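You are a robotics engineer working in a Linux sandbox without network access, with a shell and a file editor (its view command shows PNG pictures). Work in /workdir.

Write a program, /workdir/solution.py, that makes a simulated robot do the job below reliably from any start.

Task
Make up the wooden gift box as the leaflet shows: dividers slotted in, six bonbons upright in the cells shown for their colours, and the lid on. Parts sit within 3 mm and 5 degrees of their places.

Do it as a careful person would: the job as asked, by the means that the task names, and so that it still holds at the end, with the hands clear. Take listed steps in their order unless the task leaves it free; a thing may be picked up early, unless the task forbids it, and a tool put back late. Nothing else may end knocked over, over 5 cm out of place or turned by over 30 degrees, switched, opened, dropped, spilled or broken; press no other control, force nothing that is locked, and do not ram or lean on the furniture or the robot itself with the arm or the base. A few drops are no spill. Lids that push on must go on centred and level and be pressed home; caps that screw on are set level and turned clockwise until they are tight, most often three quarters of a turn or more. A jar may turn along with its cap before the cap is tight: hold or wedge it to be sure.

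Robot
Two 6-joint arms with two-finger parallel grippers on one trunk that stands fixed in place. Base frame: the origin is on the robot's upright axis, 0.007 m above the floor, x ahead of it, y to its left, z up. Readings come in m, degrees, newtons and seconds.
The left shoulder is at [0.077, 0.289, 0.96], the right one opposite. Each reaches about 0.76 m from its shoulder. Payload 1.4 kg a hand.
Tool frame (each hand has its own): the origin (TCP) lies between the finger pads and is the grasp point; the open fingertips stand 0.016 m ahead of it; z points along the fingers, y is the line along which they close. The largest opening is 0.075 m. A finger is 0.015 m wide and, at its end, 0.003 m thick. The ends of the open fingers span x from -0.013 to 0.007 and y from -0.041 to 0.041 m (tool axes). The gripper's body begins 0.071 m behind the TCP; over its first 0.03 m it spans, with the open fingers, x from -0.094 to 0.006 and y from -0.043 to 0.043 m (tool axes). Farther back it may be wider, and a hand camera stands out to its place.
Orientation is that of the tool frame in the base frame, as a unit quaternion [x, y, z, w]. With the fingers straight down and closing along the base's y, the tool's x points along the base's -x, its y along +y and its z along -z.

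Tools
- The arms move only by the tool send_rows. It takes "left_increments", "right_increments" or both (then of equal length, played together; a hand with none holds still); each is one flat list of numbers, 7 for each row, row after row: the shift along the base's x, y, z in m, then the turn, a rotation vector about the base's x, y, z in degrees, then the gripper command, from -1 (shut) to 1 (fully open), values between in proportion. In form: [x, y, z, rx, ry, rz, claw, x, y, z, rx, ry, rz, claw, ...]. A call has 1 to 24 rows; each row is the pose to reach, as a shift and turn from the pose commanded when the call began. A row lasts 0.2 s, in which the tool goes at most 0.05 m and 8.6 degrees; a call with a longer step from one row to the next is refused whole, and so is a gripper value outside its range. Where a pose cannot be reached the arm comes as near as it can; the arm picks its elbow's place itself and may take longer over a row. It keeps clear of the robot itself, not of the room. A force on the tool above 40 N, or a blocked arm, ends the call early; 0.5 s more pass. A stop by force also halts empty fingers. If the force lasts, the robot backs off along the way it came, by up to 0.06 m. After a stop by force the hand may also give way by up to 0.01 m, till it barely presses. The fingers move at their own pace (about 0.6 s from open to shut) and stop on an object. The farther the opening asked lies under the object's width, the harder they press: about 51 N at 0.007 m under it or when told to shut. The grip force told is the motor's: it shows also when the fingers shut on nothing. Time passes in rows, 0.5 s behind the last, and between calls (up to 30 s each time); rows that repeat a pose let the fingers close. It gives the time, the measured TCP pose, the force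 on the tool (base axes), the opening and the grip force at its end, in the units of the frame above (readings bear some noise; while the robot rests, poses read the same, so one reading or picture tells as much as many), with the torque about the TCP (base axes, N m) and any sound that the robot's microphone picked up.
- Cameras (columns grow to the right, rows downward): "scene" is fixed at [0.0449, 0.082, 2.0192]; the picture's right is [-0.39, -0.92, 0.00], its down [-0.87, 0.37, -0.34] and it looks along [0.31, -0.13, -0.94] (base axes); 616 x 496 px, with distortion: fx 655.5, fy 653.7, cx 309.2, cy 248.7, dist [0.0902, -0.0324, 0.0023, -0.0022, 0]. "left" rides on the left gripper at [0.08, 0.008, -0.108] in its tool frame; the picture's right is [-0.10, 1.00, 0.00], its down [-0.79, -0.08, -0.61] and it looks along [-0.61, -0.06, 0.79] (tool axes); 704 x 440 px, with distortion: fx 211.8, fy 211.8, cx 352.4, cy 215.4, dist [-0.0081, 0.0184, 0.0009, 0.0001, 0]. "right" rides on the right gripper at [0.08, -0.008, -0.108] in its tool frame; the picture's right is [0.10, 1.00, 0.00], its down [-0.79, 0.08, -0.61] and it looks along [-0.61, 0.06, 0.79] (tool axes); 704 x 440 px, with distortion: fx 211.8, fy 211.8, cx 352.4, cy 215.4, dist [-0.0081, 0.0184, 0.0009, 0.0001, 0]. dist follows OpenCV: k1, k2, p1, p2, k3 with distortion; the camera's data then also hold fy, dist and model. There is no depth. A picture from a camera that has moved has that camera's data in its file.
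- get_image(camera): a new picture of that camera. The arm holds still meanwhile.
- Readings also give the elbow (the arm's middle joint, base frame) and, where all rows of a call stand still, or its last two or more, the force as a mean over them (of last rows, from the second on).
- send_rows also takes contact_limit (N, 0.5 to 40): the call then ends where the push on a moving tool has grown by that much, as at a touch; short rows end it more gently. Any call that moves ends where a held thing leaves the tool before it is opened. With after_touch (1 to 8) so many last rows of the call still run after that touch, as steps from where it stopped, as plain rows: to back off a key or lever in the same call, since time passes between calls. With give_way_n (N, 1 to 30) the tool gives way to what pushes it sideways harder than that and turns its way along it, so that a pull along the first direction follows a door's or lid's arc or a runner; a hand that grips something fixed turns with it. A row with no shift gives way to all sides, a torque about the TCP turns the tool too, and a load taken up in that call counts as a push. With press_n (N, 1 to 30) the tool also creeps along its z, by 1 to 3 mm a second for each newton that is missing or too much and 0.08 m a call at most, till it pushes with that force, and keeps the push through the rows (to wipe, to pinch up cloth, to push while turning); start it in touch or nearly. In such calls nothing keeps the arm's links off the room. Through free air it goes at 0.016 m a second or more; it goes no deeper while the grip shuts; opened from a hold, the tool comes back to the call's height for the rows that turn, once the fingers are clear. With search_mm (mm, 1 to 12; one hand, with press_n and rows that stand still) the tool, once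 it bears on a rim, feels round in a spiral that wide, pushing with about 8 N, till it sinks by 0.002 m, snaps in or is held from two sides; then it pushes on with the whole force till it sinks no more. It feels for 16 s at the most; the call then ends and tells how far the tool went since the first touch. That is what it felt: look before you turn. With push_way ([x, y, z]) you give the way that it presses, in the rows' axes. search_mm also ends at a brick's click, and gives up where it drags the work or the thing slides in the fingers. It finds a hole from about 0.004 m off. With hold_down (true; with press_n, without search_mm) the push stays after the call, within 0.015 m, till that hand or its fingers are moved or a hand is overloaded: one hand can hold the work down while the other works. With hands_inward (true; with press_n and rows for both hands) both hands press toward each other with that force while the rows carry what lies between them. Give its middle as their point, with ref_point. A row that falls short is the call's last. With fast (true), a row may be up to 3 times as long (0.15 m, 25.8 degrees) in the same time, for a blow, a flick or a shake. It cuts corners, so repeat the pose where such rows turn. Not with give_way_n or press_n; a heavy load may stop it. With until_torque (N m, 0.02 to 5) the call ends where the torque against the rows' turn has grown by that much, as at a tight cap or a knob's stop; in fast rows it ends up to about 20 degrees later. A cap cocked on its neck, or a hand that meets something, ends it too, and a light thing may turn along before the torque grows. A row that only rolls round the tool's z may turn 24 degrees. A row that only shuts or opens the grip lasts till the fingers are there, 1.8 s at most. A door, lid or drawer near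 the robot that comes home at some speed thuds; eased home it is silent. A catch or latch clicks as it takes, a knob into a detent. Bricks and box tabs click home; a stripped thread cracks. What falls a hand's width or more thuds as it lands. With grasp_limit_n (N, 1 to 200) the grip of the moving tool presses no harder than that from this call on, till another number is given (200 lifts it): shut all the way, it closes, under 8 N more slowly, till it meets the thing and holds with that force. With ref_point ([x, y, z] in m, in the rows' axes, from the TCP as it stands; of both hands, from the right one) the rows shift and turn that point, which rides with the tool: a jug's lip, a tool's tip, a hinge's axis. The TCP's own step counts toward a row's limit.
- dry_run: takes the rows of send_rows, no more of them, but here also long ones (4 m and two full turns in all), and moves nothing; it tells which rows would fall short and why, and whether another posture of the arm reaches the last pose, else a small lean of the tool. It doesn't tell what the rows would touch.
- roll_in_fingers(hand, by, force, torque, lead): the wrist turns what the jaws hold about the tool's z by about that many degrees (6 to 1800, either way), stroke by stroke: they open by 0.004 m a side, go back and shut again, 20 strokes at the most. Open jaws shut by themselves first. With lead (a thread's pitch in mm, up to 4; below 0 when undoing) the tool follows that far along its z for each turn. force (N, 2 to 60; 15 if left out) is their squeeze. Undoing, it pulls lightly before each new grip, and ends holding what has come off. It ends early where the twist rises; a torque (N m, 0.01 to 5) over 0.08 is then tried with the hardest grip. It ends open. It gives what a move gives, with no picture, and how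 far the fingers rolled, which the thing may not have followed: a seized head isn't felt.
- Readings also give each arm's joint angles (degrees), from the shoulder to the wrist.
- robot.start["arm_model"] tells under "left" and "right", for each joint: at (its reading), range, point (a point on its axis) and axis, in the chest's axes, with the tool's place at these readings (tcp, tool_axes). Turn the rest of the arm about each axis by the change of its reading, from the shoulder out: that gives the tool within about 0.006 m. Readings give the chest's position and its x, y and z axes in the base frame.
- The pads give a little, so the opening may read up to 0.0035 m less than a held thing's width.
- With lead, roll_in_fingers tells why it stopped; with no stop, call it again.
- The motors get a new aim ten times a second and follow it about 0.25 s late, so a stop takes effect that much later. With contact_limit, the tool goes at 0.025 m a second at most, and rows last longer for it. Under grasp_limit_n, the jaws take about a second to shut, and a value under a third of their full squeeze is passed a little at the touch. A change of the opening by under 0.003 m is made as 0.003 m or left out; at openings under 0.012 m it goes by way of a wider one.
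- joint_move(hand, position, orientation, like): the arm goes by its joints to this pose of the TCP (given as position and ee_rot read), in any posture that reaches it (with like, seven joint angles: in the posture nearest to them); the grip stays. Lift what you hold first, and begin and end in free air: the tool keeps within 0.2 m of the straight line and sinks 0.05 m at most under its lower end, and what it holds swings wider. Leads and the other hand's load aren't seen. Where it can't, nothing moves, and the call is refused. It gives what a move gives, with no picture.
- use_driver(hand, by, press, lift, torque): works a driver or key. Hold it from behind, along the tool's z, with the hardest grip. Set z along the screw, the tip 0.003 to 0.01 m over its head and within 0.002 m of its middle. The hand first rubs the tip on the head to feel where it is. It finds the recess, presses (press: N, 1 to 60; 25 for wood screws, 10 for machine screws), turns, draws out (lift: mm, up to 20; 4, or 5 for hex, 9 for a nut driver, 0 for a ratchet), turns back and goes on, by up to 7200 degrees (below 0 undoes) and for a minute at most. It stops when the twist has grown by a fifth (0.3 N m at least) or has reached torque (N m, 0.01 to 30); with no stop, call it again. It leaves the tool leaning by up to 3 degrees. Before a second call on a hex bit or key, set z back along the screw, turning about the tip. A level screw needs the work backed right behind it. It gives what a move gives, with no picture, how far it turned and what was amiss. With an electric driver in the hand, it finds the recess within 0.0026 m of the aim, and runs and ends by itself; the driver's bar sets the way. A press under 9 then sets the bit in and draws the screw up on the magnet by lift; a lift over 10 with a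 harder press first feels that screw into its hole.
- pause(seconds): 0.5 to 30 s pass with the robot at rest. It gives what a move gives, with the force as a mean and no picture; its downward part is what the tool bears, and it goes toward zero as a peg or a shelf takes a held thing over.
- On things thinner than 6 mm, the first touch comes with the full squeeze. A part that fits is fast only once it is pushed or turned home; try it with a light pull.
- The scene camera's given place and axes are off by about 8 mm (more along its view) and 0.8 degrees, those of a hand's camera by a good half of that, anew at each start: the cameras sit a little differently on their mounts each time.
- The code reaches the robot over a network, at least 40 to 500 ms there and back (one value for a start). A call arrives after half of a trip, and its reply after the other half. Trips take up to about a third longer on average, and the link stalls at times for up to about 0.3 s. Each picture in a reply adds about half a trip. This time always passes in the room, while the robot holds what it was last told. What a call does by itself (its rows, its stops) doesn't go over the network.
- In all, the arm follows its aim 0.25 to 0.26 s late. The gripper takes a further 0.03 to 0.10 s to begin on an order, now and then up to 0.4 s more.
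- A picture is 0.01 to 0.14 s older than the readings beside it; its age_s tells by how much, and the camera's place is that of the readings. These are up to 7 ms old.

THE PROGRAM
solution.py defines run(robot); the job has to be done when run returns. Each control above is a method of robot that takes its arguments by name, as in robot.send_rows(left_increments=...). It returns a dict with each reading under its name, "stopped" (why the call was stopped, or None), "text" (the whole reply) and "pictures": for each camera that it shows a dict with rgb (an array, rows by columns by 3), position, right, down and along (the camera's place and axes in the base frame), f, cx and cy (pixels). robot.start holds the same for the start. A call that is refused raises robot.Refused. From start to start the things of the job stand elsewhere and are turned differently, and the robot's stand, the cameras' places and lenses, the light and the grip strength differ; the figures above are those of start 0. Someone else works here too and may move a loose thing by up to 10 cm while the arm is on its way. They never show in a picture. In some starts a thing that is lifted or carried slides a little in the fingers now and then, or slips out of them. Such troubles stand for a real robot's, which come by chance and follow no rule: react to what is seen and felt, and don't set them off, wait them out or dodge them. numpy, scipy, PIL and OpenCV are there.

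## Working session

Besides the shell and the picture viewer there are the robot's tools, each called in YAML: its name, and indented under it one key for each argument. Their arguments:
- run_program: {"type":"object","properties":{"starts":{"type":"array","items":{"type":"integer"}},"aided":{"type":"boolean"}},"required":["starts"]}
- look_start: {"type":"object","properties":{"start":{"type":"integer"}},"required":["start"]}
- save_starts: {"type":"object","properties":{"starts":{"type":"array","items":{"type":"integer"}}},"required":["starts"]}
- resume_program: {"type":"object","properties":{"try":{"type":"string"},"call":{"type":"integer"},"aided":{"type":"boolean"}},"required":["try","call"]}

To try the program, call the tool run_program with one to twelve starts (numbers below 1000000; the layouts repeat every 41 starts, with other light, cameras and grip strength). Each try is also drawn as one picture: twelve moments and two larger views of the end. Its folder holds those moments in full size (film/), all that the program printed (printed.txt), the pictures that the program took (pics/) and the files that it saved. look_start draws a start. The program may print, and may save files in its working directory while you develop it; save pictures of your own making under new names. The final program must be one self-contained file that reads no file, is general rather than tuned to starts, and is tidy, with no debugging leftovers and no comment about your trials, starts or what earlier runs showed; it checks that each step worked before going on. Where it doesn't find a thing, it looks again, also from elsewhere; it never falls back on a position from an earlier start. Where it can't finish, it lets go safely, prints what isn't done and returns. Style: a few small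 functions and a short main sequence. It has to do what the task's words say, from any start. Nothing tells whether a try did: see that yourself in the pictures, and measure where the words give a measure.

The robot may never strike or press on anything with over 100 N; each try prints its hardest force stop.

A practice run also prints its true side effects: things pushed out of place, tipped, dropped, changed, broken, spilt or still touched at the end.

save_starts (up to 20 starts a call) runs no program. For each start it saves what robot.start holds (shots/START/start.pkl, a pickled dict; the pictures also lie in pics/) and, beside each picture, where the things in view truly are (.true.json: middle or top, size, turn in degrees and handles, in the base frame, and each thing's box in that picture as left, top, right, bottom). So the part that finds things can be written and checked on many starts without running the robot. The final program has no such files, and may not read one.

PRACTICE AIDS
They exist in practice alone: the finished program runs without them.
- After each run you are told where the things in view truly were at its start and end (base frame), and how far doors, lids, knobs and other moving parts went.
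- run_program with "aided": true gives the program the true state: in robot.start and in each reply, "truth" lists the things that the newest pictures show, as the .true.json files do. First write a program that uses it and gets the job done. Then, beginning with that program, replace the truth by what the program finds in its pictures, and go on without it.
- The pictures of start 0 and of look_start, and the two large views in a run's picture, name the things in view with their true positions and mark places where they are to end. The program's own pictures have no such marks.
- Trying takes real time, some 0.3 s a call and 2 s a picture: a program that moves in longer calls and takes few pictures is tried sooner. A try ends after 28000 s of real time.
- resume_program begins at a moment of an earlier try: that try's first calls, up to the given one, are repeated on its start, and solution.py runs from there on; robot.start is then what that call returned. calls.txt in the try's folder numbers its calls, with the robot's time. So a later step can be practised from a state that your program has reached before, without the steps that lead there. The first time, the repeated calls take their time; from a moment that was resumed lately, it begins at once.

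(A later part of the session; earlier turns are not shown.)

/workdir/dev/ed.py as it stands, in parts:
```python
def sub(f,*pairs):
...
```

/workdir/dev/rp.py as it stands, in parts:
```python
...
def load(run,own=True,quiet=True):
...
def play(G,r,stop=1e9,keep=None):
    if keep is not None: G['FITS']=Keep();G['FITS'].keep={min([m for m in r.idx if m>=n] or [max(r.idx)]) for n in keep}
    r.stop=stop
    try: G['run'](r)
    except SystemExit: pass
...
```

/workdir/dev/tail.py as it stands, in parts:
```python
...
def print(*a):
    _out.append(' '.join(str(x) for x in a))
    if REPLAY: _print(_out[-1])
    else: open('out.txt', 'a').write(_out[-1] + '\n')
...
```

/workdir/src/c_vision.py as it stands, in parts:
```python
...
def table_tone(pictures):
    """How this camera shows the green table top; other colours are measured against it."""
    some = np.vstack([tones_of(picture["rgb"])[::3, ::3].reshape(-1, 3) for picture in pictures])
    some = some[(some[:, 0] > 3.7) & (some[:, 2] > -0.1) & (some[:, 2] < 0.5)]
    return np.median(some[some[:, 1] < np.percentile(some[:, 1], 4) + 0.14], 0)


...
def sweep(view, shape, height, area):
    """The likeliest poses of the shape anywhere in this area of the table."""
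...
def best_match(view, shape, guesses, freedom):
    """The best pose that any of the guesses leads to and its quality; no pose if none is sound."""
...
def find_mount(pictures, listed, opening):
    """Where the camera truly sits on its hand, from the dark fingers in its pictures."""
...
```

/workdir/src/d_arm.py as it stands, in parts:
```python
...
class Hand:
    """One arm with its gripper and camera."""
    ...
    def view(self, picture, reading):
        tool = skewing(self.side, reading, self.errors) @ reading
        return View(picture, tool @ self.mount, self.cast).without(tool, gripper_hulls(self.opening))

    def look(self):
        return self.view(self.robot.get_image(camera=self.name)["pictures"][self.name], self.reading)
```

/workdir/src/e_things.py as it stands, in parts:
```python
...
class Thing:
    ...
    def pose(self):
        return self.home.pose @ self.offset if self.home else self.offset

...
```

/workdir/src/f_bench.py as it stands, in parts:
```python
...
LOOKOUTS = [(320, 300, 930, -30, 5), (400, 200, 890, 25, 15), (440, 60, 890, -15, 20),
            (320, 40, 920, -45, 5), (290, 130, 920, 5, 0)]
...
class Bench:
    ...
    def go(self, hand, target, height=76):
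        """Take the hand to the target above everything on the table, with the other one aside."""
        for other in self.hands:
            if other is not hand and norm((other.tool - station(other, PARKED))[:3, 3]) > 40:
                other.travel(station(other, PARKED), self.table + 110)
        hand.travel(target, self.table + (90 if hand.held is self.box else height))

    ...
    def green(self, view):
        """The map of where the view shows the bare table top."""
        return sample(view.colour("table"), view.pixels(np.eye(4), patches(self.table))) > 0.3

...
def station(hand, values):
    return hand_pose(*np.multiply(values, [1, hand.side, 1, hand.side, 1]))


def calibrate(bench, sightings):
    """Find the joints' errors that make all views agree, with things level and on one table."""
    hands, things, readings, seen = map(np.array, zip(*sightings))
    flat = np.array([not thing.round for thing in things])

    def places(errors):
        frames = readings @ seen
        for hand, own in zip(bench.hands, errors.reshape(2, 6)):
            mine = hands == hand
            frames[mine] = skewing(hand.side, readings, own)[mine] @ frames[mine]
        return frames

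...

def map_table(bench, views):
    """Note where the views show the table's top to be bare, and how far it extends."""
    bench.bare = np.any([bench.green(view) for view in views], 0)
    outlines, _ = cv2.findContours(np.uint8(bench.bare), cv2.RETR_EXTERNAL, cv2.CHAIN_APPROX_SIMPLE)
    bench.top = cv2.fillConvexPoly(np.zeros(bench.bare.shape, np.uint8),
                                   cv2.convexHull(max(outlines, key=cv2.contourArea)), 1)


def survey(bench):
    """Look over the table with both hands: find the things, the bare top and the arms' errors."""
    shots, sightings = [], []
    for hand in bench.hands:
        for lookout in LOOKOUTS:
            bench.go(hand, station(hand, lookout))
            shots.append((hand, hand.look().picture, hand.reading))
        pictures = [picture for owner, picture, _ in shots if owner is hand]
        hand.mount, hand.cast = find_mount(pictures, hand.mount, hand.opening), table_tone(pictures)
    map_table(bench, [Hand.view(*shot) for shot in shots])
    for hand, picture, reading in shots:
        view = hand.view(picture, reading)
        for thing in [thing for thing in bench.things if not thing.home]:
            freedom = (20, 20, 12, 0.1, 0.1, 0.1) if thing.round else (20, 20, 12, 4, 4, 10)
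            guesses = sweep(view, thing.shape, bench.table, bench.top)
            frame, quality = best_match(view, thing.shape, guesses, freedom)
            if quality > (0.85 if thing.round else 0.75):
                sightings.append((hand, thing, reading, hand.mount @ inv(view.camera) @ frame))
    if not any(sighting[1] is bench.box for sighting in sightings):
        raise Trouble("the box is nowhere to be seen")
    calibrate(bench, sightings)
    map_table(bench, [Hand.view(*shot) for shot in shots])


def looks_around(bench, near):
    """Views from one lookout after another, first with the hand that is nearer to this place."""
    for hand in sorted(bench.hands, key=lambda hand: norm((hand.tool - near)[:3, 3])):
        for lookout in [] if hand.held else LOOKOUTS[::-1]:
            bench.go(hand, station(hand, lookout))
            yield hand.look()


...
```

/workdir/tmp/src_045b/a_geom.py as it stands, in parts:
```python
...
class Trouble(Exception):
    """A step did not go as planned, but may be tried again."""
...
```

```bash
cd /workdir && dev/r 049; cat runs/049_start249/out.txt | cut -c1-200
```

```text
049_start247 CARRY box [573 -44 46] [450 -70 165]; .br190 2.5/2.3; .sh226 0.6/0.6 TILT3; .br232 2.8/1.9; .sh270 0.6/0.6 TILT3; ....!right hand was stopped: stopped in row 12 #342; .sh380 0.3/0.6 TILT5; ......sh426 0.3/0.6 TILT5; ......li470 0.4/0.0
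049_start248 .br167 1.9/3.2; .....br304 2.1/3.2; ....li347 0.1/1.0
049_start249 !box is nowhere to be seen#22; !box is nowhere to be seen#44; !box is nowhere to be seen#66; !box is nowhere to be seen#88; !box is nowhere to be seen#110; !box is nowhere to be seen#132; !box is nowhere to be seen#154; !box is nowhere to be seen#176; Stopping, as a step went wrong too often. Not in place: long
049_start250 CARRY box [563 -27 -5] [ 450 10 -105]; ....wh276 3.3/3.3; ........br380 2.0/1.3; ....li424 3.7/0.0; !lid is not where it was#429; Stopping, as the lid is nowhere to be seen. Not in place: li
049_start251 ............li326 0.5/1.0
049_start252 !long has slid in fingers#40; ......sh316 0.0/0.1 TILT4; ......li354 0.5/0.0
049_start253 CARRY box [541 67 32] [420 40 0]; ..............li370 0.7/1.4
049_start254 CARRY box [491 80 102] [410 90 89]; .!right hand was stopped: stopped in row 13 #169; CARRY tipped bonbon [420 67 -90] [ 380 -115 -90]; CARRY tipped bonbon [ 380 -112 20] [ 380 -125 -90]; !tipped is not where it was#248; CARRY tipped bonbon [ 379 -114 -34] [ 380 -125 -90]; !tipped is not where it was#255; !tipped is not where it was#262; CARRY tipped bonbon [ 379 -114 -16] [ 380 -125 -90]; !tipped is not where it was#269; !tipped is not where it was#276; CARRY tipped bonbon [ 382 -112 11] [ 380 -125 -90]; !tipped is not where it was#299; CARRY tipped bonbon [ 387 -124 3] [ 380 -125 -90]; CARRY tipped bonbon [ 385 -124 -35] [ 380 -125 -90]; !tipped is not where it was#329; CARRY tipped bonbon [ 380 -124 -170] [ 380 -115 -90]; !tipped is not where it was#335; Stopping, as a step went wrong too often. Not in place: brow
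049_start255 !short has slid in fingers#93; gr164 2.4/2.8; ........br381 2.6/2.4; .......!lid is not where it was#442; li465 0.7/1.0
049_start256 ......sh287 1.8/1.0 TILT4; sh290 0.3/1.0 TILT4; ......!hand does not come into line with box#329; li346 0.5/1.0
Trying again: the box is nowhere to be seen
 BACK #22
Trying again: the box is nowhere to be seen
 BACK #44
Trying again: the box is nowhere to be seen
 BACK #66
Trying again: the box is nowhere to be seen
 BACK #88
Trying again: the box is nowhere to be seen
 BACK #110
Trying again: the box is nowhere to be seen
 BACK #132
Trying again: the box is nowhere to be seen
 BACK #154
Trying again: the box is nowhere to be seen
 BACK #176
Stopping, as a step went wrong too often. Not in place: long divider, short divider, short divider, green bonbon, brown bonbon, pink bonbon, orange bonbon, white bonbon, purple bonbon, lid
END calls 178 pics 80 t 535.9 cpu 118
```

```bash
cd /workdir && cat dev/rp.py; ls runs/049_start249/pics | head -30; cat dev/u.py
```

```text
"""replay: python3 dev/rp.py RUN [own] [n n n ...] -> sheet of the fits in those calls"""
import sys,glob,pickle,json,os,cv2,numpy as np
def load(run,own=True,quiet=True):
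    d=glob.glob(f'/workdir/runs/*{run}')[0];G={}
    src=open(d+'/solution.py').read() if own else ''.join(open(f).read() for f in sorted(glob.glob('/workdir/src/*.py'))+['/workdir/dev/tail.py'])
    exec(compile(src,'sol','exec'),G);G['REPLAY']=True
    if quiet: G['_print']=lambda *a:0
    start,log=pickle.load(open(d+'/log.pkl','rb'));files=[f for f in sorted(glob.glob(d+'/pics/*.png'),key=lambda f:int(os.path.basename(f).split('_')[0])) if '/000_' not in f]
    idx={i+1:f for i,f in zip([i for i,l in enumerate(log) if l[0]=='get_image'],files)}
    class R:
        Refused=RuntimeError;n=0;stop=1e9
        def do(s,name,kw):
            if s.n>=min(len(log),s.stop) or log[s.n][0]!=name: raise SystemExit
            o=dict(log[s.n][2]);s.n+=1
            if name=='get_image': o['pictures']={k:{**p,'n':s.n,'rgb':cv2.imread(idx[s.n])[...,::-1].copy()} for k,p in o['pictures'].items()}
            return o
        def send_rows(s,**kw): return s.do('send_rows',kw)
        def get_image(s,**kw): return s.do('get_image',kw)
        def pause(s,**kw): return s.do('pause',kw)
    r=R();r.start=start;r.log=log;r.idx=idx;return G,r
class Keep(dict):
    def setdefault(s,k,v): return dict.setdefault(s,k,v) if k in s.keep else v
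def play(G,r,stop=1e9,keep=None):
    if keep is not None: G['FITS']=Keep();G['FITS'].keep={min([m for m in r.idx if m>=n] or [max(r.idx)]) for n in keep}
    r.stop=stop
    try: G['run'](r)
    except SystemExit: pass
def show(G,r,ns,k=2,box=(182,20,522,270),cols=2):
    ims=[]
    for n in ns:
        n=min([m for m in r.idx if m>=n] or [max(r.idx)])
        im=cv2.resize(cv2.imread(r.idx[n]),None,fx=k,fy=k,interpolation=cv2.INTER_CUBIC);txt=str(n)
        if n in G['FITS'] and not os.environ.get('RAW'):
            v,*F=G['FITS'][n];best={}
            for s,T,q in F:
                if q>best.get(id(s),(0,0,-1))[2]: best[id(s)]=(s,T,q)
            for (s,T,q),col in zip(best.values(),[(0,255,0),(255,0,255),(255,255,0),(0,255,255)]*9):
                txt+=' %.2f'%q
                try:
                    for u in v.project(s,T)[1]: cv2.circle(im,tuple(int(round(a)) for a in (u+.5)*k-.5),int(k>=3),col,-1)
                except Exception: pass
        im=im[int(box[1]*k):int(box[3]*k),int(box[0]*k):int(box[2]*k)].copy();cv2.putText(im,txt,(3,16),0,.55,(0,255,255),2);ims.append(im)
    while len(ims)%cols: ims.append(ims[0]*0)
    cv2.imwrite('/workdir/tmp/a.png',np.vstack([np.hstack(ims[i:i+cols]) for i in range(0,len(ims),cols)]))
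if __name__=='__main__':
    G,r=load(sys.argv[1],not os.environ.get('NEW'),not os.environ.get('NEW'));ns=[int(a) for a in sys.argv[2:]]
    if not os.environ.get('RAW'): play(G,r,max(ns)+4 if ns else 1e9,ns)
    if ns: show(G,r,ns,*eval(os.environ.get('V','()')))
000_left.json
000_left.png
000_right.json
000_right.png
000_scene.json
000_scene.png
004_left.json
004_left.png
007_left.json
007_left.png
009_left.json
009_left.png
012_left.json
012_left.png
014_left.json
014_left.png
018_right.json
018_right.png
021_right.json
021_right.png
023_right.json
023_right.png
026_right.json
026_right.png
028_right.json
028_right.png
032_left.json
032_left.png
035_left.json
035_left.png
import sys,glob,pickle,json,os,time
exec(''.join(open(f).read() for f in sorted(glob.glob('/workdir/src/*.py'))))
np.set_printoptions(precision=1,suppress=True,linewidth=200)
def tpose(t): return shift(t['centre'][0]*1e3,t['centre'][1]*1e3,t['foot_top_z'][0]*1e3)@turn(z=t['yaw'])
def draw(v,items,k=2,crop=None,text=''):
    im=cv2.resize(v.picture['rgb'],None,fx=k,fy=k,interpolation=cv2.INTER_CUBIC);al=[]
    for shape,T,col in items:
        if T is None: continue
        try: uv=v.project(shape,T)[1]
        except Trouble: uv=v.pixels(T,shape.outline(v.eye(T))[0])
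        al.append(uv)
        for u in uv: cv2.circle(im,tuple(int(round(a)) for a in (u+.5)*k-.5),int(k>=2),col,-1)
    if crop:
        c=((al[0].min(0)+al[0].max(0))/2*k).astype(int) if al else np.array([352,150])*k;w,h=crop
        x0=int(np.clip(c[0]-w//2,0,im.shape[1]-w));y0=int(np.clip(c[1]-h//2,0,im.shape[0]-h));im=im[y0:y0+h,x0:x0+w]
    im=np.ascontiguousarray(im);cv2.putText(im,str(text),(3,16),0,.55,(255,255,0),2)
    return im
def sheet(ims,n,name='/workdir/tmp/a.png'):
    ims=list(ims)
    while len(ims)%n: ims.append(ims[0]*0)
    cv2.imwrite(name,np.vstack([np.hstack(ims[r:r+n]) for r in range(0,len(ims),n)])[:,:,::-1])
def data(run): return pickle.load(open(f'/workdir/tmp/{run}.pkl','rb'))
def vw(d): return View({**d['pic'],'rgb':cv2.imread(d['file'])[...,::-1].copy()},d['cam'],d['cast']).without(d['tool'],gripper_hulls(d['opening']))
```

```bash
cd /workdir && python3 - <<'E'
import cv2,glob,numpy as np
fs=[f for f in sorted(glob.glob('runs/049_start249/pics/*.png')) if '/000_' not in f][:10]
ims=[cv2.imread(f) for f in fs]
ims=[im[0:300,100:600] for im in ims]+[cv2.resize(cv2.imread('runs/049_start249/pics/000_scene.png'),(500,300))]*2
cv2.imwrite('tmp/a.png',np.vstack([np.hstack(ims[i:i+3]) for i in range(0,12,3)]))
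E
```

```text
(no output)
```

View /workdir/tmp/a.png

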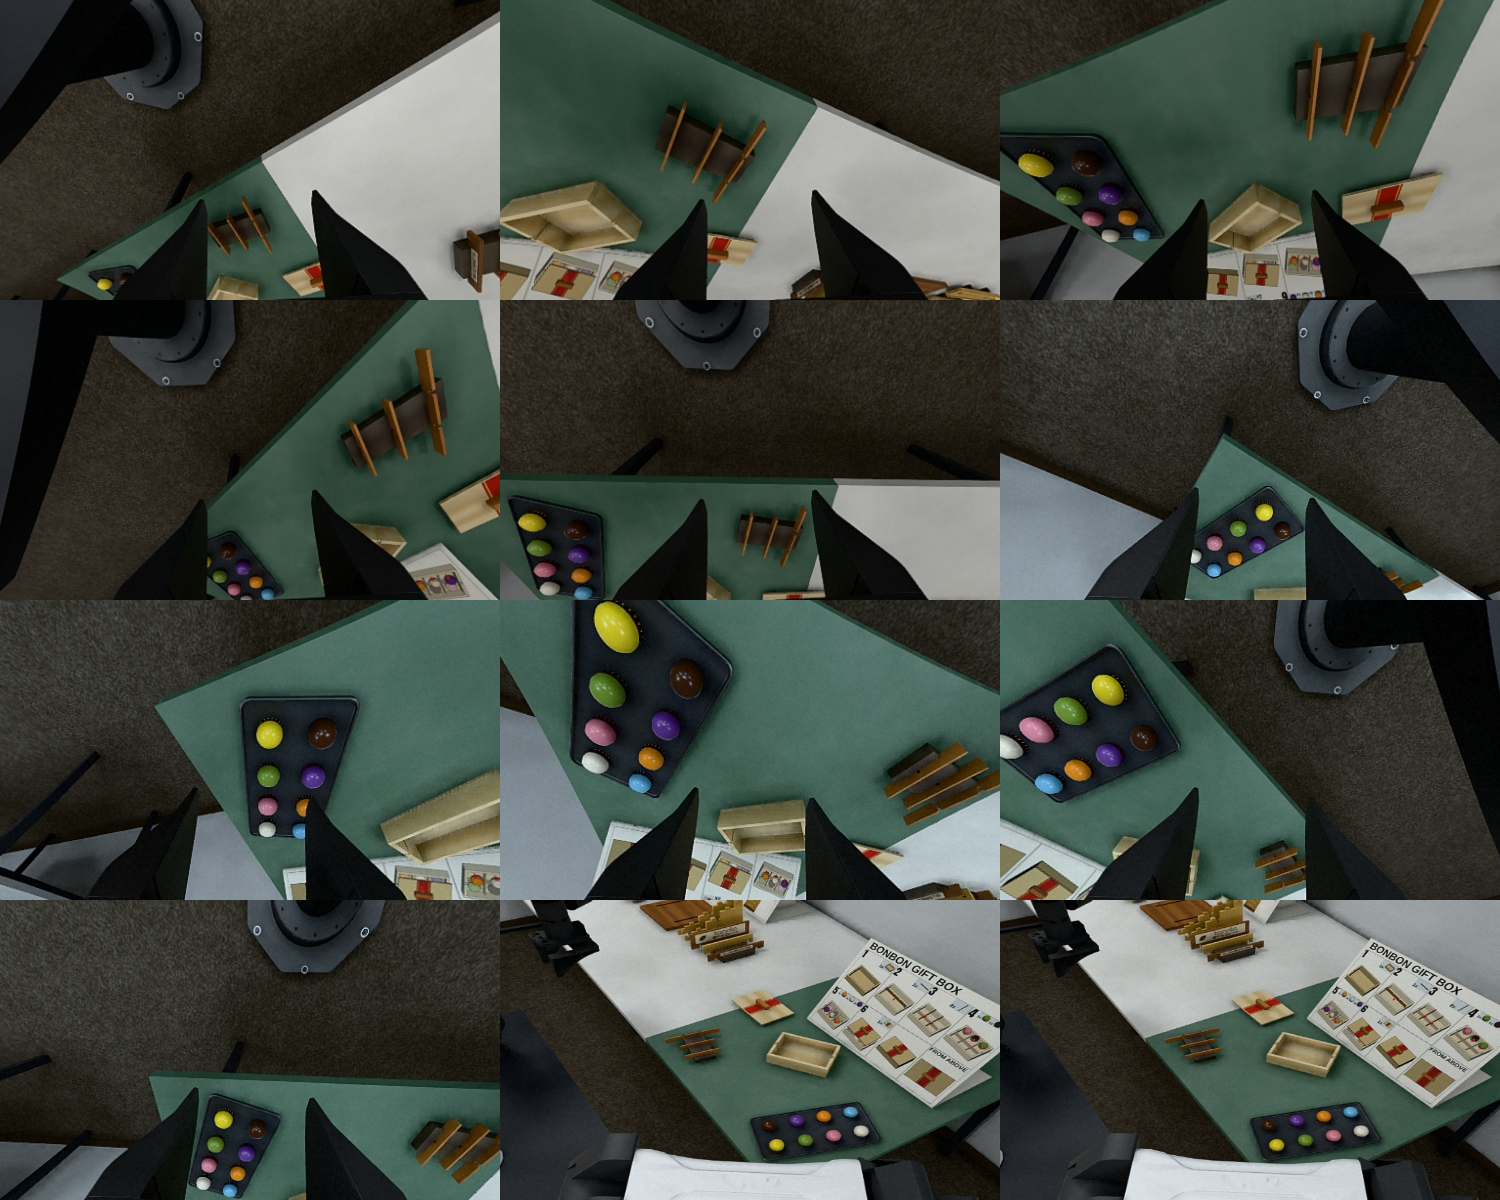

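```bash
cd /workdir && cat > dev/t100.py <<'E'
import sys; sys.path.insert(0,'/workdir/dev')
import rp, numpy as np
G,r=rp.load(sys.argv[1],False)
bm=G['best_match']
def bm2(view,shape,guesses,freedom):
    fr,q=bm(view,shape,guesses,freedom)
    if isinstance(shape,G['Solid']):
        allf=G['_Q'].get(id(shape),[]) if G['_Q'].get('view') is view.picture else []
        top=sorted(allf,key=lambda x:-x[1])[:2]
        print(view.picture['n'],'BOX' if shape is G['BOX'] else 'LID' if shape is G['LID'] else 'rack',len(guesses),[G['offsets_of'](g)[[0,1,5]] for g in guesses],'->',None if fr is None else G['offsets_of'](fr),'%.2f'%q,[(f[:3,3],'lean %.0f'%G['lean'](f),'%.2f'%k) for f,k in top])
    return fr,q
G['best_match']=bm2
rp.play(G,r,24)
E
python3 dev/t100.py 049_start249
```

```text
3 BOX 3 [array([650., 135.,  80.]), array([625., 135.,  90.]), array([645., 125., 120.])] -> None 0.00 [(array([713.3, 115.1, 698.1]), 'lean 15', '0.40'), (array([718. , 112.3, 693.4]), 'lean 14', '0.34')]
3 rack 3 [array([ 475.,  155., -100.]), array([465., 155.,  80.]), array([ 455.,  160., -100.])] -> [ 463.9  162.7  754.7    2.3   -2.4 -102.8] 0.95 [(array([463.8, 162.8, 754.8]), 'lean 3', '0.96'), (array([463.8, 162.8, 754.8]), 'lean 3', '0.96')]
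3 LID 1 [array([735., 205.,  80.])] -> [719.1 215.5 751.3  -4.1   1.1  87.3] 0.81 [(array([704.6, 220.5, 760.7]), 'lean 2', '0.86'), (array([717.3, 216.3, 752.4]), 'lean 4', '0.84')]
5 BOX 3 [array([625.,   0., 120.]), array([645.,   5.,  30.]), array([630.,  30.,  30.])] -> None 0.00 [(array([678.7, -12.3, 722.5]), 'lean 4', '0.51'), (array([683.4, -12.4, 719. ]), 'lean 6', '0.50')]
5 rack 3 [array([ 450.,  165., -100.]), array([ 470.,  160., -100.]), array([475., 160.,  80.])] -> [ 461.8  160.7  752.8    1.4   -2.8 -102.7] 0.96 [(array([461.8, 160.7, 752.8]), 'lean 3', '0.97'), (array([461.8, 160.7, 752.7]), 'lean 3', '0.97')]
5 LID 1 [array([745., 230.,  90.])] -> [696.4 222.6 759.6  -2.5  -0.8  88.6] 0.97 [(array([696.1, 222.4, 759.8]), 'lean 2', '0.98'), (array([696.3, 222.5, 759.7]), 'lean 2', '0.98')]
7 BOX 3 [array([625., -10., 120.]), array([645.,   0.,  40.]), array([645.,  -5.,  90.])] -> [640.6  -9.1 745.4  -0.4  -1.7  33.1] 0.58 [(array([631.1,  -9.2, 752.4]), 'lean 2', '0.61'), (array([632.8,  -9.5, 751.3]), 'lean 2', '0.60')]
7 rack 3 [array([ 460.,  160., -100.]), array([ 480.,  155., -100.]), array([475., 155.,  80.])] -> [ 463.9  155.   749.4    0.7   -3.1 -102.7] 0.95 [(array([463.9, 155. , 749.4]), 'lean 3', '0.95'), (array([463.9, 155. , 749.4]), 'lean 3', '0.95')]
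7 LID 2 [array([735., 225.,  90.]), array([715., 225.,  90.])] -> [697.  216.5 755.7  -3.2  -0.3  88.3] 0.92 [(array([697.2, 216.6, 755.6]), 'lean 3', '0.93'), (array([696.9, 216.5, 755.7]), 'lean 3', '0.93')]
9 BOX 3 [array([680., 185.,   0.]), array([660., 230.,  90.]), array([660., 175.,  90.])] -> None 0.00 [(array([627.8, 203.4, 761.4]), 'lean 2', '0.49'), (array([683.4, 208.3, 722.1]), 'lean 2', '0.43')]
9 rack 3 [array([ 455.,  150., -100.]), array([455., 150.,  80.]), array([ 475.,  145., -100.])] -> [ 460.6  147.1  747.8   -0.4   -3.5 -102.6] 0.96 [(array([460.6, 147.1, 747.8]), 'lean 3', '0.96'), (array([460.6, 147.1, 747.8]), 'lean 3', '0.96')]
9 LID 3 [array([715., 215.,  90.]), array([695., 215.,  90.]), array([735., 215.,  90.])] -> [694.  209.1 750.5  -3.4   0.8  88.3] 0.92 [(array([693.9, 209.1, 750.5]), 'lean 3', '0.93'), (array([693.9, 209.1, 750.6]), 'lean 3', '0.93')]
11 BOX 3 [array([565.,  85.,  10.]), array([480., 145., 170.]), array([585.,  95.,  20.])] -> None 0.00 [(array([521.3, 163.2, 688.1]), 'lean 11', '0.41'), (array([488.4, 146.1, 724.6]), 'lean 9', '0.33')]
11 rack 3 [array([ 460.,  155., -100.]), array([460., 155.,  80.]), array([ 440.,  160., -100.])] -> [ 459.9  153.6  752.6    0.3   -3.4 -102.3] 0.93 [(array([459.9, 153.6, 752.6]), 'lean 3', '0.93'), (array([459.9, 153.6, 752.6]), 'lean 3', '0.93')]
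11 LID 0 [] -> None 0.00 []
14 BOX 3 [array([585., -25., 120.]), array([565., -30.,  30.]), array([575.,  -5., 120.])] -> None 0.00 [(array([562.9, -37.3, 748. ]), 'lean 14', '0.46'), (array([572. ,  -2.7, 732.3]), 'lean 14', '0.44')]
14 rack 0 [] -> None 0.00 []
14 LID 0 [] -> None 0.00 []
16 BOX 3 [array([640.,  25., 130.]), array([640.,  55.,  40.]), array([655.,  70.,  40.])] -> None 0.00 [(array([611.9,   8.5, 759.8]), 'lean 2', '0.44'), (array([626.6,  18.2, 750.9]), 'lean 5', '0.43')]
16 rack 0 [] -> None 0.00 []
16 LID 0 [] -> None 0.00 []
18 BOX 3 [array([645.,  25., 130.]), array([665.,  25., 100.]), array([620.,  55., 130.])] -> None 0.00 [(array([618.7,  14.2, 760.1]), 'lean 3', '0.48'), (array([682.4,  27.5, 730.7]), 'lean 4', '0.45')]
18 rack 3 [array([450., 235., -90.]), array([445., 230.,  90.]), array([450., 195., -70.])] -> [449.7 192.6 771.3   5.7   0.  -97.8] 0.92 [(array([449.7, 192.6, 771.3]), 'lean 5', '0.93'), (array([449.7, 192.6, 771.3]), 'lean 5', '0.93')]
18 LID 0 [] -> None 0.00 []
20 BOX 3 [array([485., 295., 170.]), array([480., 250.,   0.]), array([495., 265.,  80.])] -> None 0.00 [(array([489.7, 302.9, 729.6]), 'lean 5', '0.69'), (array([490.1, 303.6, 729. ]), 'lean 5', '0.67')]
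20 rack 3 [array([450., 210., -90.]), array([475., 250.,  90.]), array([455., 245.,  80.])] -> [456.8 244.9 730.5 -10.1   4.6  80.1] 0.66 [(array([446.6, 209.8, 777.4]), 'lean 6', '0.78'), (array([446.7, 210. , 777.2]), 'lean 6', '0.78')]
20 LID 0 [] -> None 0.00 []
22 BOX 3 [array([740., 355.,   0.]), array([730., 355.,  70.]), array([745., 375.,   0.])] -> None 0.00 [(array([743.7, 389.8, 734.1]), 'lean 9', '0.47'), (array([845.4, 482.4, 681.4]), 'lean 8', '0.45')]
22 rack 3 [array([460., 250., -90.]), array([465., 250.,  80.]), array([470., 260., 120.])] -> None 0.00 [(array([446.3, 198.6, 776.5]), 'lean 2', '0.48'), (array([456.3, 208. , 767.9]), 'lean 4', '0.45')]
22 LID 0 [] -> None 0.00 []
```

```bash
cd /workdir && cp -r src tmp/src_049 && cd dev && cat ed.py && python3 - <<'E'
from ed import sub
sub('f', ('def survey(bench):','def looks_around'), '''def sightings_in(bench, shots):
    """What these shots show: the hand, the thing, the hand's reading and the thing's pose from there."""
    for hand, picture, reading in shots:
        view = hand.view(picture, reading)
        for thing in [thing for thing in bench.things if not thing.home]:
            freedom = (20, 20, 12, 0.1, 0.1, 0.1) if thing.round else (20, 20, 12, 4, 4, 10)
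            guesses = [thing.pose] * (not thing.lost) + sweep(view, thing.shape, bench.table, bench.top)
            frame, quality = best_match(view, thing.shape, guesses, freedom)
            if quality > (0.85 if thing.round else 0.75):
                yield hand, thing, reading, hand.mount @ inv(view.camera) @ frame


def survey(bench):
    """Look over the table with both hands: find the things, the bare top and the arms' errors."""
    shots = []
    for hand in bench.hands:
        for lookout in LOOKOUTS:
            bench.go(hand, station(hand, lookout))
            shots.append((hand, hand.look().picture, hand.reading))
        pictures = [picture for owner, picture, _ in shots if owner is hand]
        hand.mount, hand.cast = find_mount(pictures, hand.mount, hand.opening), table_tone(pictures)
    map_table(bench, shots)
    for _ in range(2):      # once the errors are roughly known, more is found in the same pictures
        calibrate(bench, list(sightings_in(bench, shots)))
        map_table(bench, shots)


''',
'''def map_table(bench, views):
    """Note where the views show the table's top to be bare, and how far it extends."""
    bench.bare = np.any([bench.green(view) for view in views], 0)''',
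'''def map_table(bench, shots):
    """Note where the shots show the table's top to be bare, and how far it extends."""
    bench.bare = np.any([bench.green(Hand.view(*shot)) for shot in shots], 0)''',
'''    hands, things, readings, seen = map(np.array, zip(*sightings))
''','''    if all(thing.round for _, thing, _, _ in sightings):
        raise Trouble("the box, the rack and the lid are nowhere to be seen")
    hands, things, readings, seen = map(np.array, zip(*sightings))
''')
E
cd .. && sed -n '/^def sightings_in/,/^def locate/p' src/f_bench.py; nproc; free -g
```

```text
def sub(f,*pairs):
    p='/workdir/'+(f if '/' in f else 'src/'+[x for x in __import__('os').listdir('/workdir/src') if x.startswith(f+'_')][0]);s=open(p).read()
    for a,b in zip(pairs[::2],pairs[1::2]):
        if isinstance(a,tuple):
            i=s.index(a[0]);j=s.index(a[1],i+1) if a[1] else len(s);s=s[:i]+b+s[j:]
        else:
            assert a in s,a
            s=s.replace(a,b)
    open(p,'w').write(s)
def sightings_in(bench, shots):
    """What these shots show: the hand, the thing, the hand's reading and the thing's pose from there."""
    for hand, picture, reading in shots:
        view = hand.view(picture, reading)
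        for thing in [thing for thing in bench.things if not thing.home]:
            freedom = (20, 20, 12, 0.1, 0.1, 0.1) if thing.round else (20, 20, 12, 4, 4, 10)
            guesses = [thing.pose] * (not thing.lost) + sweep(view, thing.shape, bench.table, bench.top)
            frame, quality = best_match(view, thing.shape, guesses, freedom)
            if quality > (0.85 if thing.round else 0.75):
                yield hand, thing, reading, hand.mount @ inv(view.camera) @ frame


def survey(bench):
    """Look over the table with both hands: find the things, the bare top and the arms' errors."""
    shots = []
    for hand in bench.hands:
        for lookout in LOOKOUTS:
            bench.go(hand, station(hand, lookout))
            shots.append((hand, hand.look().picture, hand.reading))
        pictures = [picture for owner, picture, _ in shots if owner is hand]
        hand.mount, hand.cast = find_mount(pictures, hand.mount, hand.opening), table_tone(pictures)
    map_table(bench, shots)
    for _ in range(2):      # once the errors are roughly known, more is found in the same pictures
        calibrate(bench, list(sightings_in(bench, shots)))
        map_table(bench, shots)


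def looks_around(bench, near):
    """Views from one lookout after another, first with the hand that is nearer to this place."""
    for hand in sorted(bench.hands, key=lambda hand: norm((hand.tool - near)[:3, 3])):
        for lookout in [] if hand.held else LOOKOUTS[::-1]:
            bench.go(hand, station(hand, lookout))
            yield hand.look()


def locate(bench, thing):
2
               total        used        free      shared  buff/cache   available
Mem:               3           0           3           0           0           3
Swap:              0           0           0
```

```bash
cd /workdir && cat > dev/t101.py <<'E'
import sys,glob,os; sys.path.insert(0,'/workdir/dev')
os.environ['OMP_NUM_THREADS']='1'; os.environ['OPENBLAS_NUM_THREADS']='1'
import rp, numpy as np, cv2
cv2.setNumThreads(1)
def one(d):
    G,r=rp.load(os.path.basename(d),False)
    truth={t['name']:t for t in r.start.get('truth',[])}
    cal=G['calibrate'];out=[]
    def cal2(bench,s):
        cal(bench,s)
        cnt=lambda t:'%d%d'%tuple(sum(x[1] is t and x[0] is h for x in s) for h in bench.hands)
        def err(t):
            k=[n for n in truth if t.name in n and (t.name!='box' or n=='wooden gift box')]
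            return 'X' if t.lost else '?' if not k else '%.0f'%np.linalg.norm(np.array(truth[k[0]]['centre'][:2])*1e3-t.pose[:2,3])
        ths=[bench.box,bench.rack,bench.parts[-1]]
        out.append(' '.join(cnt(t)+':'+err(t) for t in ths)+' b%d:'%sum(x[1].round for x in s)+','.join(err(t) for t in bench.parts[3:9])+' z%.0f'%(bench.table-(truth['wooden gift box']['centre'][2]*1e3-20)))
    G['calibrate']=cal2
    def stop(*a): raise SystemExit
    G['make_room']=stop
    rp.play(G,r,24)
    return d[-12:].replace('start','')+' '+' | '.join(out)
if __name__=='__main__':
    from multiprocessing import Pool
    ds=[d for a in sys.argv[1:] for d in sorted(glob.glob(f'/workdir/runs/{a}*'))]
    with Pool(2) as p:
        for l in p.imap(one,ds): print(l,flush=True)
E
time python3 dev/t101.py 049 045 044
```

```text
Shell command timed out.
Tool interaction exceeded 880.0 seconds.
```

```bash

```

```text
(no output)
```

```bash
cd /workdir && pkill -f t101.py; free -m; ls -t /tmp/bash_jobs.*/ | head -3; for j in $(ls -td /tmp/bash_jobs.*/* | head -3); do echo $j; cat $j/stdout | cut -c1-200 | head -40; done
```

```text
               total        used        free      shared  buff/cache   available
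Mem:            3984         277        3798          13          65        3707
Swap:              0           0           0
5349368a3523
fe51faa17096
/tmp/bash_jobs.1000/5349368a3523
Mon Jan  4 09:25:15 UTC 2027
               total        used        free      shared  buff/cache   available
Mem:            3984         277        3798          13          65        3707
Swap:              0           0           0
5349368a3523
fe51faa17096
/tmp/bash_jobs.1000/5349368a3523
/tmp/bash_jobs.1000/fe51faa17096
049_247 23:14 54:7 40:16 b40:17,15,18,17,19,15 z-5 | 55:23 54:12 41:23 b39:27,23,28,26,28,25 z3
049_248 33:10 43:12 53:13 b48:6,6,7,9,7,7 z-3 | 55:10 54:15 53:15 b48:9,7,11,11,12,9 z-7
049_249 00:X 51:12 40:11 b47:18,17,19,18,19,17 z-2 | 22:17 54:14 42:14 b47:19,18,20,19,20,18 z-6
049_250 23:2 33:7 13:2 b49:4,3,4,4,2,4 z-16 | 45:3 33:7 13:4 b49:4,3,4,5,3,4 z-12
049_251 33:4 34:6 54:9 b43:10,8,12,10,11,9 z-6 | 44:6 34:6 54:9 b43:10,8,11,9,10,9 z-8
049_252 43:11 32:11 12:15 b42:9,8,11,10,11,10 z-7 | 54:12 32:13 22:21 b44:10,9,11,11,11,10 z-7
049_253 52:4 43:2 43:7 b45:4,4,4,4,4,4 z-0 | 54:5 44:2 43:8 b48:5,4,5,5,5,4 z-1
049_254 53:6 31:10 30:12 b45:8,10,9,8,8,9 z-11 | 54:6 32:9 51:8 b47:10,9,10,9,9,8 z-12
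049_255 52:25 34:26 52:29 b48:16,14,18,19,20,17 z-2 | 54:25 44:25 52:31 b50:17,15,19,20,22,17 z-6
049_256 53:6 43:9 51:10 b45:10,8,10,10,10,10 z-9 | 54:6 53:7 51:11 b46:11,8,10,10,10,9 z-7
045_217 33:11 33:14 52:13 b42:11,13,11,11,12,12 z-5 | 55:13 44:15 52:15 b43:10,12,9,10,9,11 z-8
045_223 22:16 54:13 32:19 b48:13,10,15,14,15,13 z-7 | 53:17 54:13 22:16 b49:15,11,16,15,17,14 z-3
```

```bash
cd /workdir && ls -d runs/045* | head -4; cat > dev/t102.py <<'E'
import sys,resource,time; sys.path.insert(0,'/workdir/dev')
import t101,glob
for a in sys.argv[1:]:
    for d in sorted(glob.glob(f'/workdir/runs/{a}*')):
        t=time.time()
        try: print(t101.one(d),'%.0fs %dMB'%(time.time()-t,resource.getrusage(0).ru_maxrss/1000),flush=True)
        except BaseException as e: print(d,repr(e),flush=True)
E
timeout 200 python3 dev/t102.py $(ls -d runs/045* | sed -n 3,4p | xargs -n1 basename)
```

```text
runs/045_start217
runs/045_start223
runs/045_start233
runs/045_start234
045_233 44:10 33:11 43:11 b40:7,9,7,7,7,8 z-0 | 54:10 43:13 43:11 b43:6,8,7,8,7,7 z-2 26s 473MB
045_234 53:8 42:9 51:12 b48:11,9,12,11,9,11 z-6 | 54:12 43:12 52:15 b47:15,13,16,15,13,13 z-5 24s 759MB
```

```bash
cd /workdir && sed -n '/PICK.*lid/,$p' runs/049_start250/out.txt | cut -c1-180; V='(2,(152,0,552,270),2)' timeout 300 python3 dev/rp.py 049_start250 418 424 428 429
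```

```text
 PICK #397 lid left at [612.1 178.2 717. ] tilt 0 yaw -31 to yaw -14 roll 0
  #402 lid [-1.3 -2.1 28.7 -0.3  0.6  0. ] q 0.83 F [-3  1  1] z -2.8
  #405 lid [ 1.3  1.1  0.7  0.2  0.3 -0.3] q 0.74 F [0 0 0] z -2.4
  #409 [ 1.3 -5.2 20.2 -0.3  0.1  0. ] T[-0.  -4.1 20.5] 1 q 0.96 0.66 slid [-2.   0.1  0. ] F-1 w47.3
  #411 [-0.4 -0.5 21.5 -0.8 -0.1  0. ] T[-1.  -0.2 21.5] 1 q 0.76 0.71 slid [-2.   0.1  0. ] F1 w47.3
  #413 [ 3.6  0.8 19.6  6.7 -3.   0.1] T[ 0.5  2.2 17.5] 6 q 0.86 0.70 slid [-2.   0.1  0. ] F1 w47.3
  #415 [ 2.   6.7 15.5  1.6 -3.7  0.5] T[-0.2  5.1 19.5] 6 q 0.86 0.68 slid [-2.   0.1  0. ] F0 w47.3
  #417 [ 2.7  2.9 17.7  4.7 -4.4  0.1] T[-0.   0.  21.5] 10 q 0.87 0.76 slid [-2.   0.1  0. ] F1 w47.3
   #419 TEXT ["left joints allow a turn about the tool's z of: [140.0, -100.0]", "stopped in row 13 (left hand): the force on the tool changed by as much as was asked; the commande
 SEAT #424 lid 3.7 [ 0.1  0.2 -3.9 -3.7  0.2 -0.5] T[ 0.  -0.   0.5] 0 0.83
 PICK #424 lid right at [447.8  20.6 751.5] tilt 20 yaw 75 to yaw 75 roll 0
Trying again: the lid is not where it was
 BACK #429
Stopping, as the lid is nowhere to be seen. Not in place: lid
END calls 453 pics 147 t 1139.9 cpu 56
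```

View /workdir/tmp/a.png

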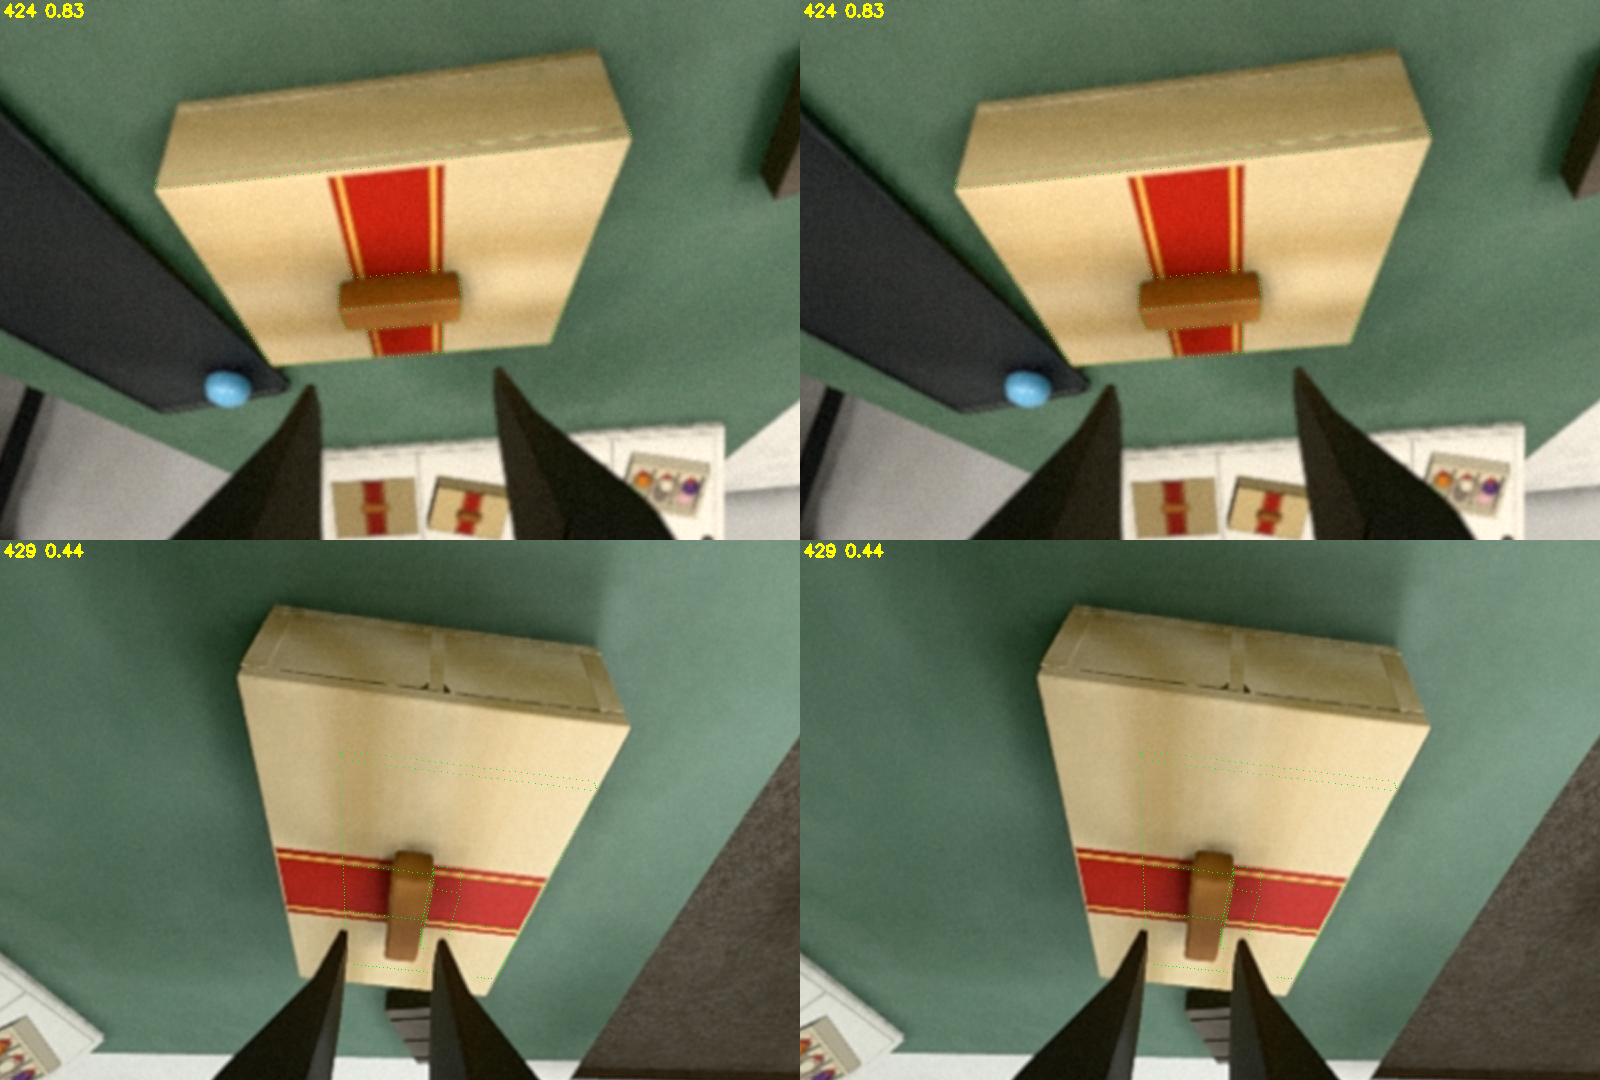

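```bash
cd /workdir && V='(3,(222,0,492,180),2)' timeout 300 python3 dev/rp.py 049_start250 409 413 415 417
```

```text
(no output)
```

View /workdir/tmp/a.png

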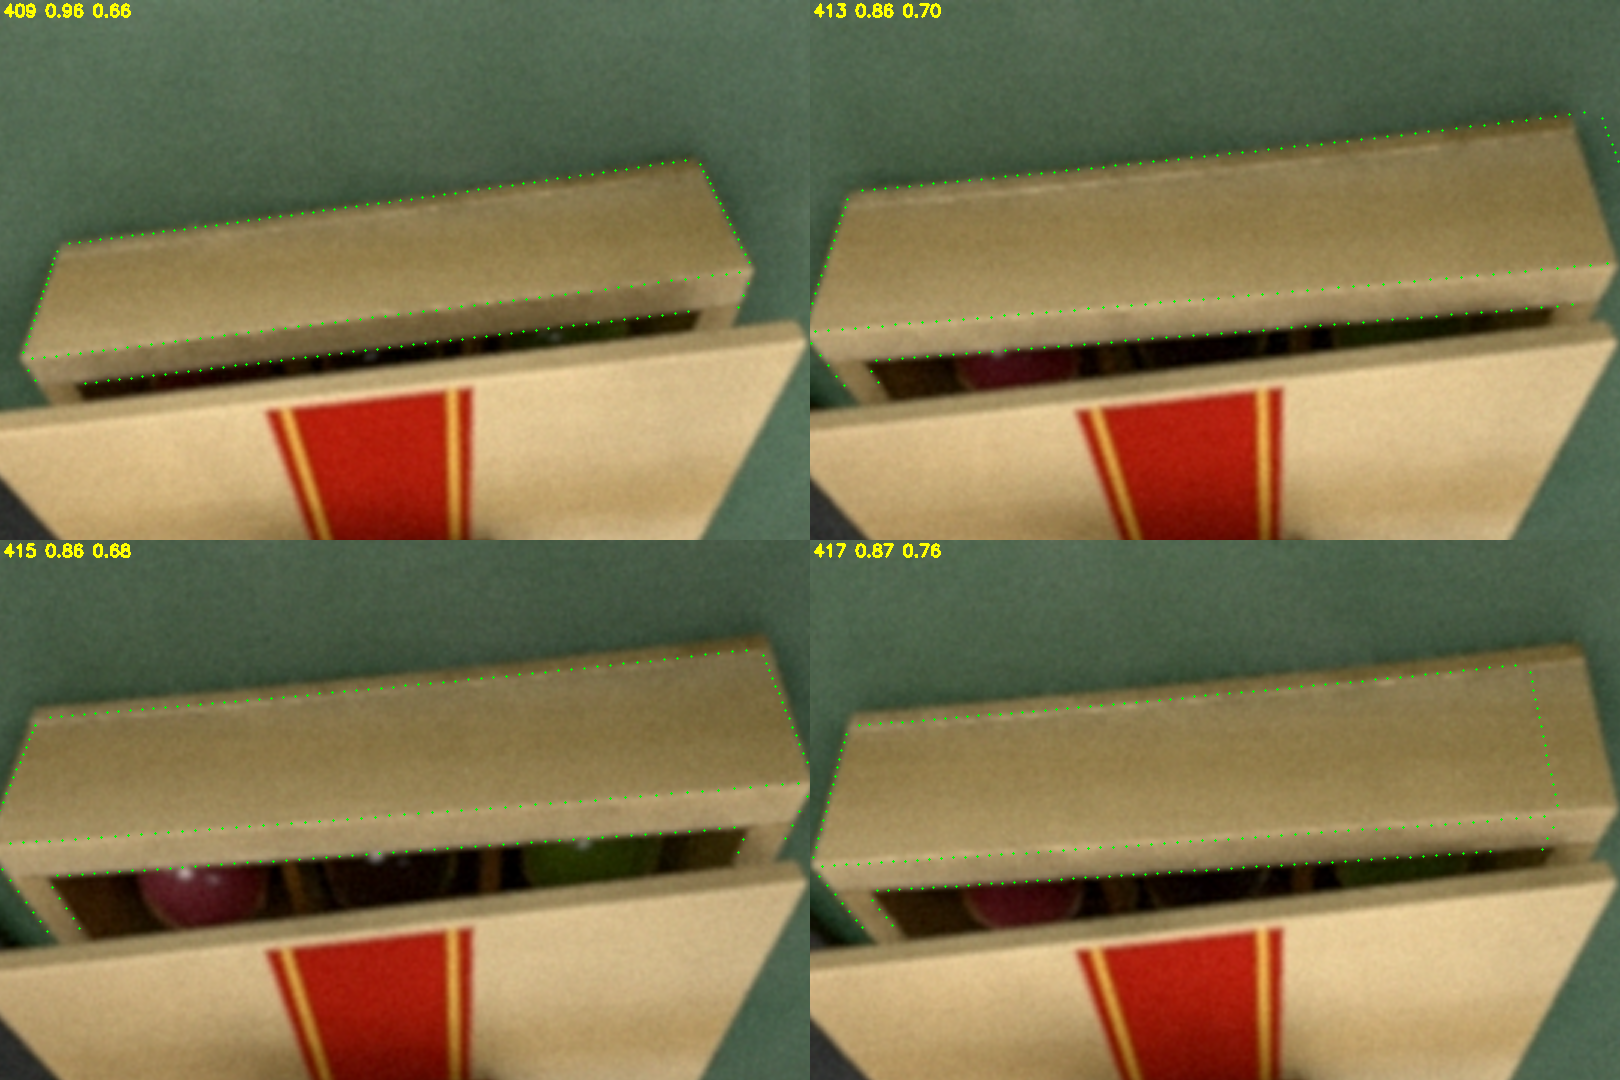

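```bash
cd /workdir && cat dev/t29.py; ls -la tmp/*.pkl | awk '{print $5,$9}' | tail -50 | tr '\n' ' '; ls dev | tr '\n' ' '; grep -l "lid" dev/t8*.py
```

```text
"""collect (picture, camera, cast, tool, opening, box pose, held, truth) for runs"""
import rp,sys,pickle,numpy as np
for run in sys.argv[1:]:
    G,r=rp.load(run);D={};H=G['Hand'];look=H.look;B=G['Bench'];find=B.find
    def l(h):
        v=look(h);n=v.picture['n'];D[n]=dict(file=r.idx[n],pic={k:x for k,x in v.picture.items() if k!='rgb'},cam=v.camera,cast=v.cast,tool=h.tool,opening=h.opening,hand=h.name,held=h.held and h.held.name,grasp=h.grasp,spot=h.hold and h.hold.spot,truth=r.log[n-1][2].get('truth'),found={},before={});return v
    def f(b,v,t):
        D[v.picture['n']]['before'][t.name]=t.pose;D[v.picture['n']]['table']=b.table
        D[v.picture['n']]['in']={p.name:p.offset for p in b.parts if p.home is b.box}
        ok=find(b,v,t)
        if ok: D[v.picture['n']]['found'][t.name]=t.pose
        return ok
    HS={}
    def l2(h): HS[h.name]=h;return l(h)
    H.look=l2;B.find=f;rp.play(G,r,1e9,())
    for n in [n for n in r.idx if n not in D]:
        h=HS[r.log[n-1][1]['camera']];h.note([x[2] for x in r.log[:n] if x[0]=='send_rows'][-1]);h.held=None;r.n=n-1;l(h);D[n]['table']=[d['table'] for d in D.values() if 'table' in d][0]
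    pickle.dump(D,open(f'/workdir/tmp/{run}.pkl','wb'))
512249 tmp/034_start179.pkl 865911 tmp/034_start181.pkl 217996 tmp/034_start183.pkl 696334 tmp/034_start187.pkl 640763 tmp/034_start188.pkl 460623 tmp/034_start190.pkl 364727 tmp/034_start191.pkl 451317 tmp/034_start195.pkl 613857 tmp/036_start174.pkl 426249 tmp/036_start199.pkl 449166 tmp/036_start202.pkl 689710 tmp/036_start204.pkl 417923 tmp/040_start205.pkl 387579 tmp/040_start206.pkl 383597 tmp/040_start207.pkl 200359 tmp/040_start208.pkl 373322 tmp/040_start209.pkl 485186 tmp/040_start210.pkl 453250 tmp/040_start211.pkl 383106 tmp/040_start212.pkl 373457 tmp/040_start213.pkl 218514 tmp/040_start229.pkl 469053 tmp/043_start208.pkl 828727 tmp/043_start229.pkl 557701 tmp/044_start214.pkl 601758 tmp/044_start216.pkl 76586 tmp/044_start217.pkl 421003 tmp/044_start218.pkl 445936 tmp/044_start221.pkl 522283 tmp/044_start223.pkl 502754 tmp/044_start225.pkl 520907 tmp/044_start226.pkl 401685 tmp/044_start227.pkl 513839 tmp/044_start230.pkl 397715 tmp/045_start217.pkl 439670 tmp/045_start223.pkl 454892 tmp/045_start233.pkl 490919 tmp/045_start234.pkl 423037 tmp/045_start235.pkl 475653 tmp/045_start237.pkl 388749 tmp/045_start238.pkl 586217 tmp/045_start239.pkl 611398 tmp/045_start241.pkl 483070 tmp/045_start242.pkl 597465 tmp/047_start235.pkl 374830 tmp/047_start238.pkl 267727 tmp/047_start242.pkl 116175372 tmp/boxobs.pkl 406 tmp/fq.pkl 95980 tmp/picks.pkl b d e1.py e2.py e3.py e4.py e5.py e6.py ed.py mk.sh o r rp.py s t1.py t10.py t100.py t101.py t102.py t11.py t12.py t13.py t14.py t15.py t16.py t17.py t18.py t19.py t2.py t20.py t21.py t22.py t23.py t24.py t25.py t26.py t27.py t28.py t29.py t3.py t30.py t31.py t32.py t33.py t34.py t35.py t36.py t37.py t38.py t39.py t4.py t40.py t41.py t42.py t43.py t44.py t45.py t46.py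 t47.py t48.py t49.py t5.py t50.py t51.py t52.py t53.py t54.py t55.py t56.py t57.py t58.py t59.py t6.py t60.py t61.py t62.py t63.py t64.py t65.py t66.py t67.py t68.py t69.py t7.py t70.py t71.py t72.py t73.py t74.py t75.py t76.py t77.py t78.py t79.py t8.py t80.py t81.py t82.py t83.py t84.py t85.py t86.py t87.py t88.py t89.py t9.py t90.py t91.py tail.py tr.py u.py v0.py w.py x1.py x2.py x3.py x4.py x5.py x6.py x7.py x_clear.py xlib.py y dev/t81.py
dev/t82.py
dev/t83.py
dev/t88.py
```

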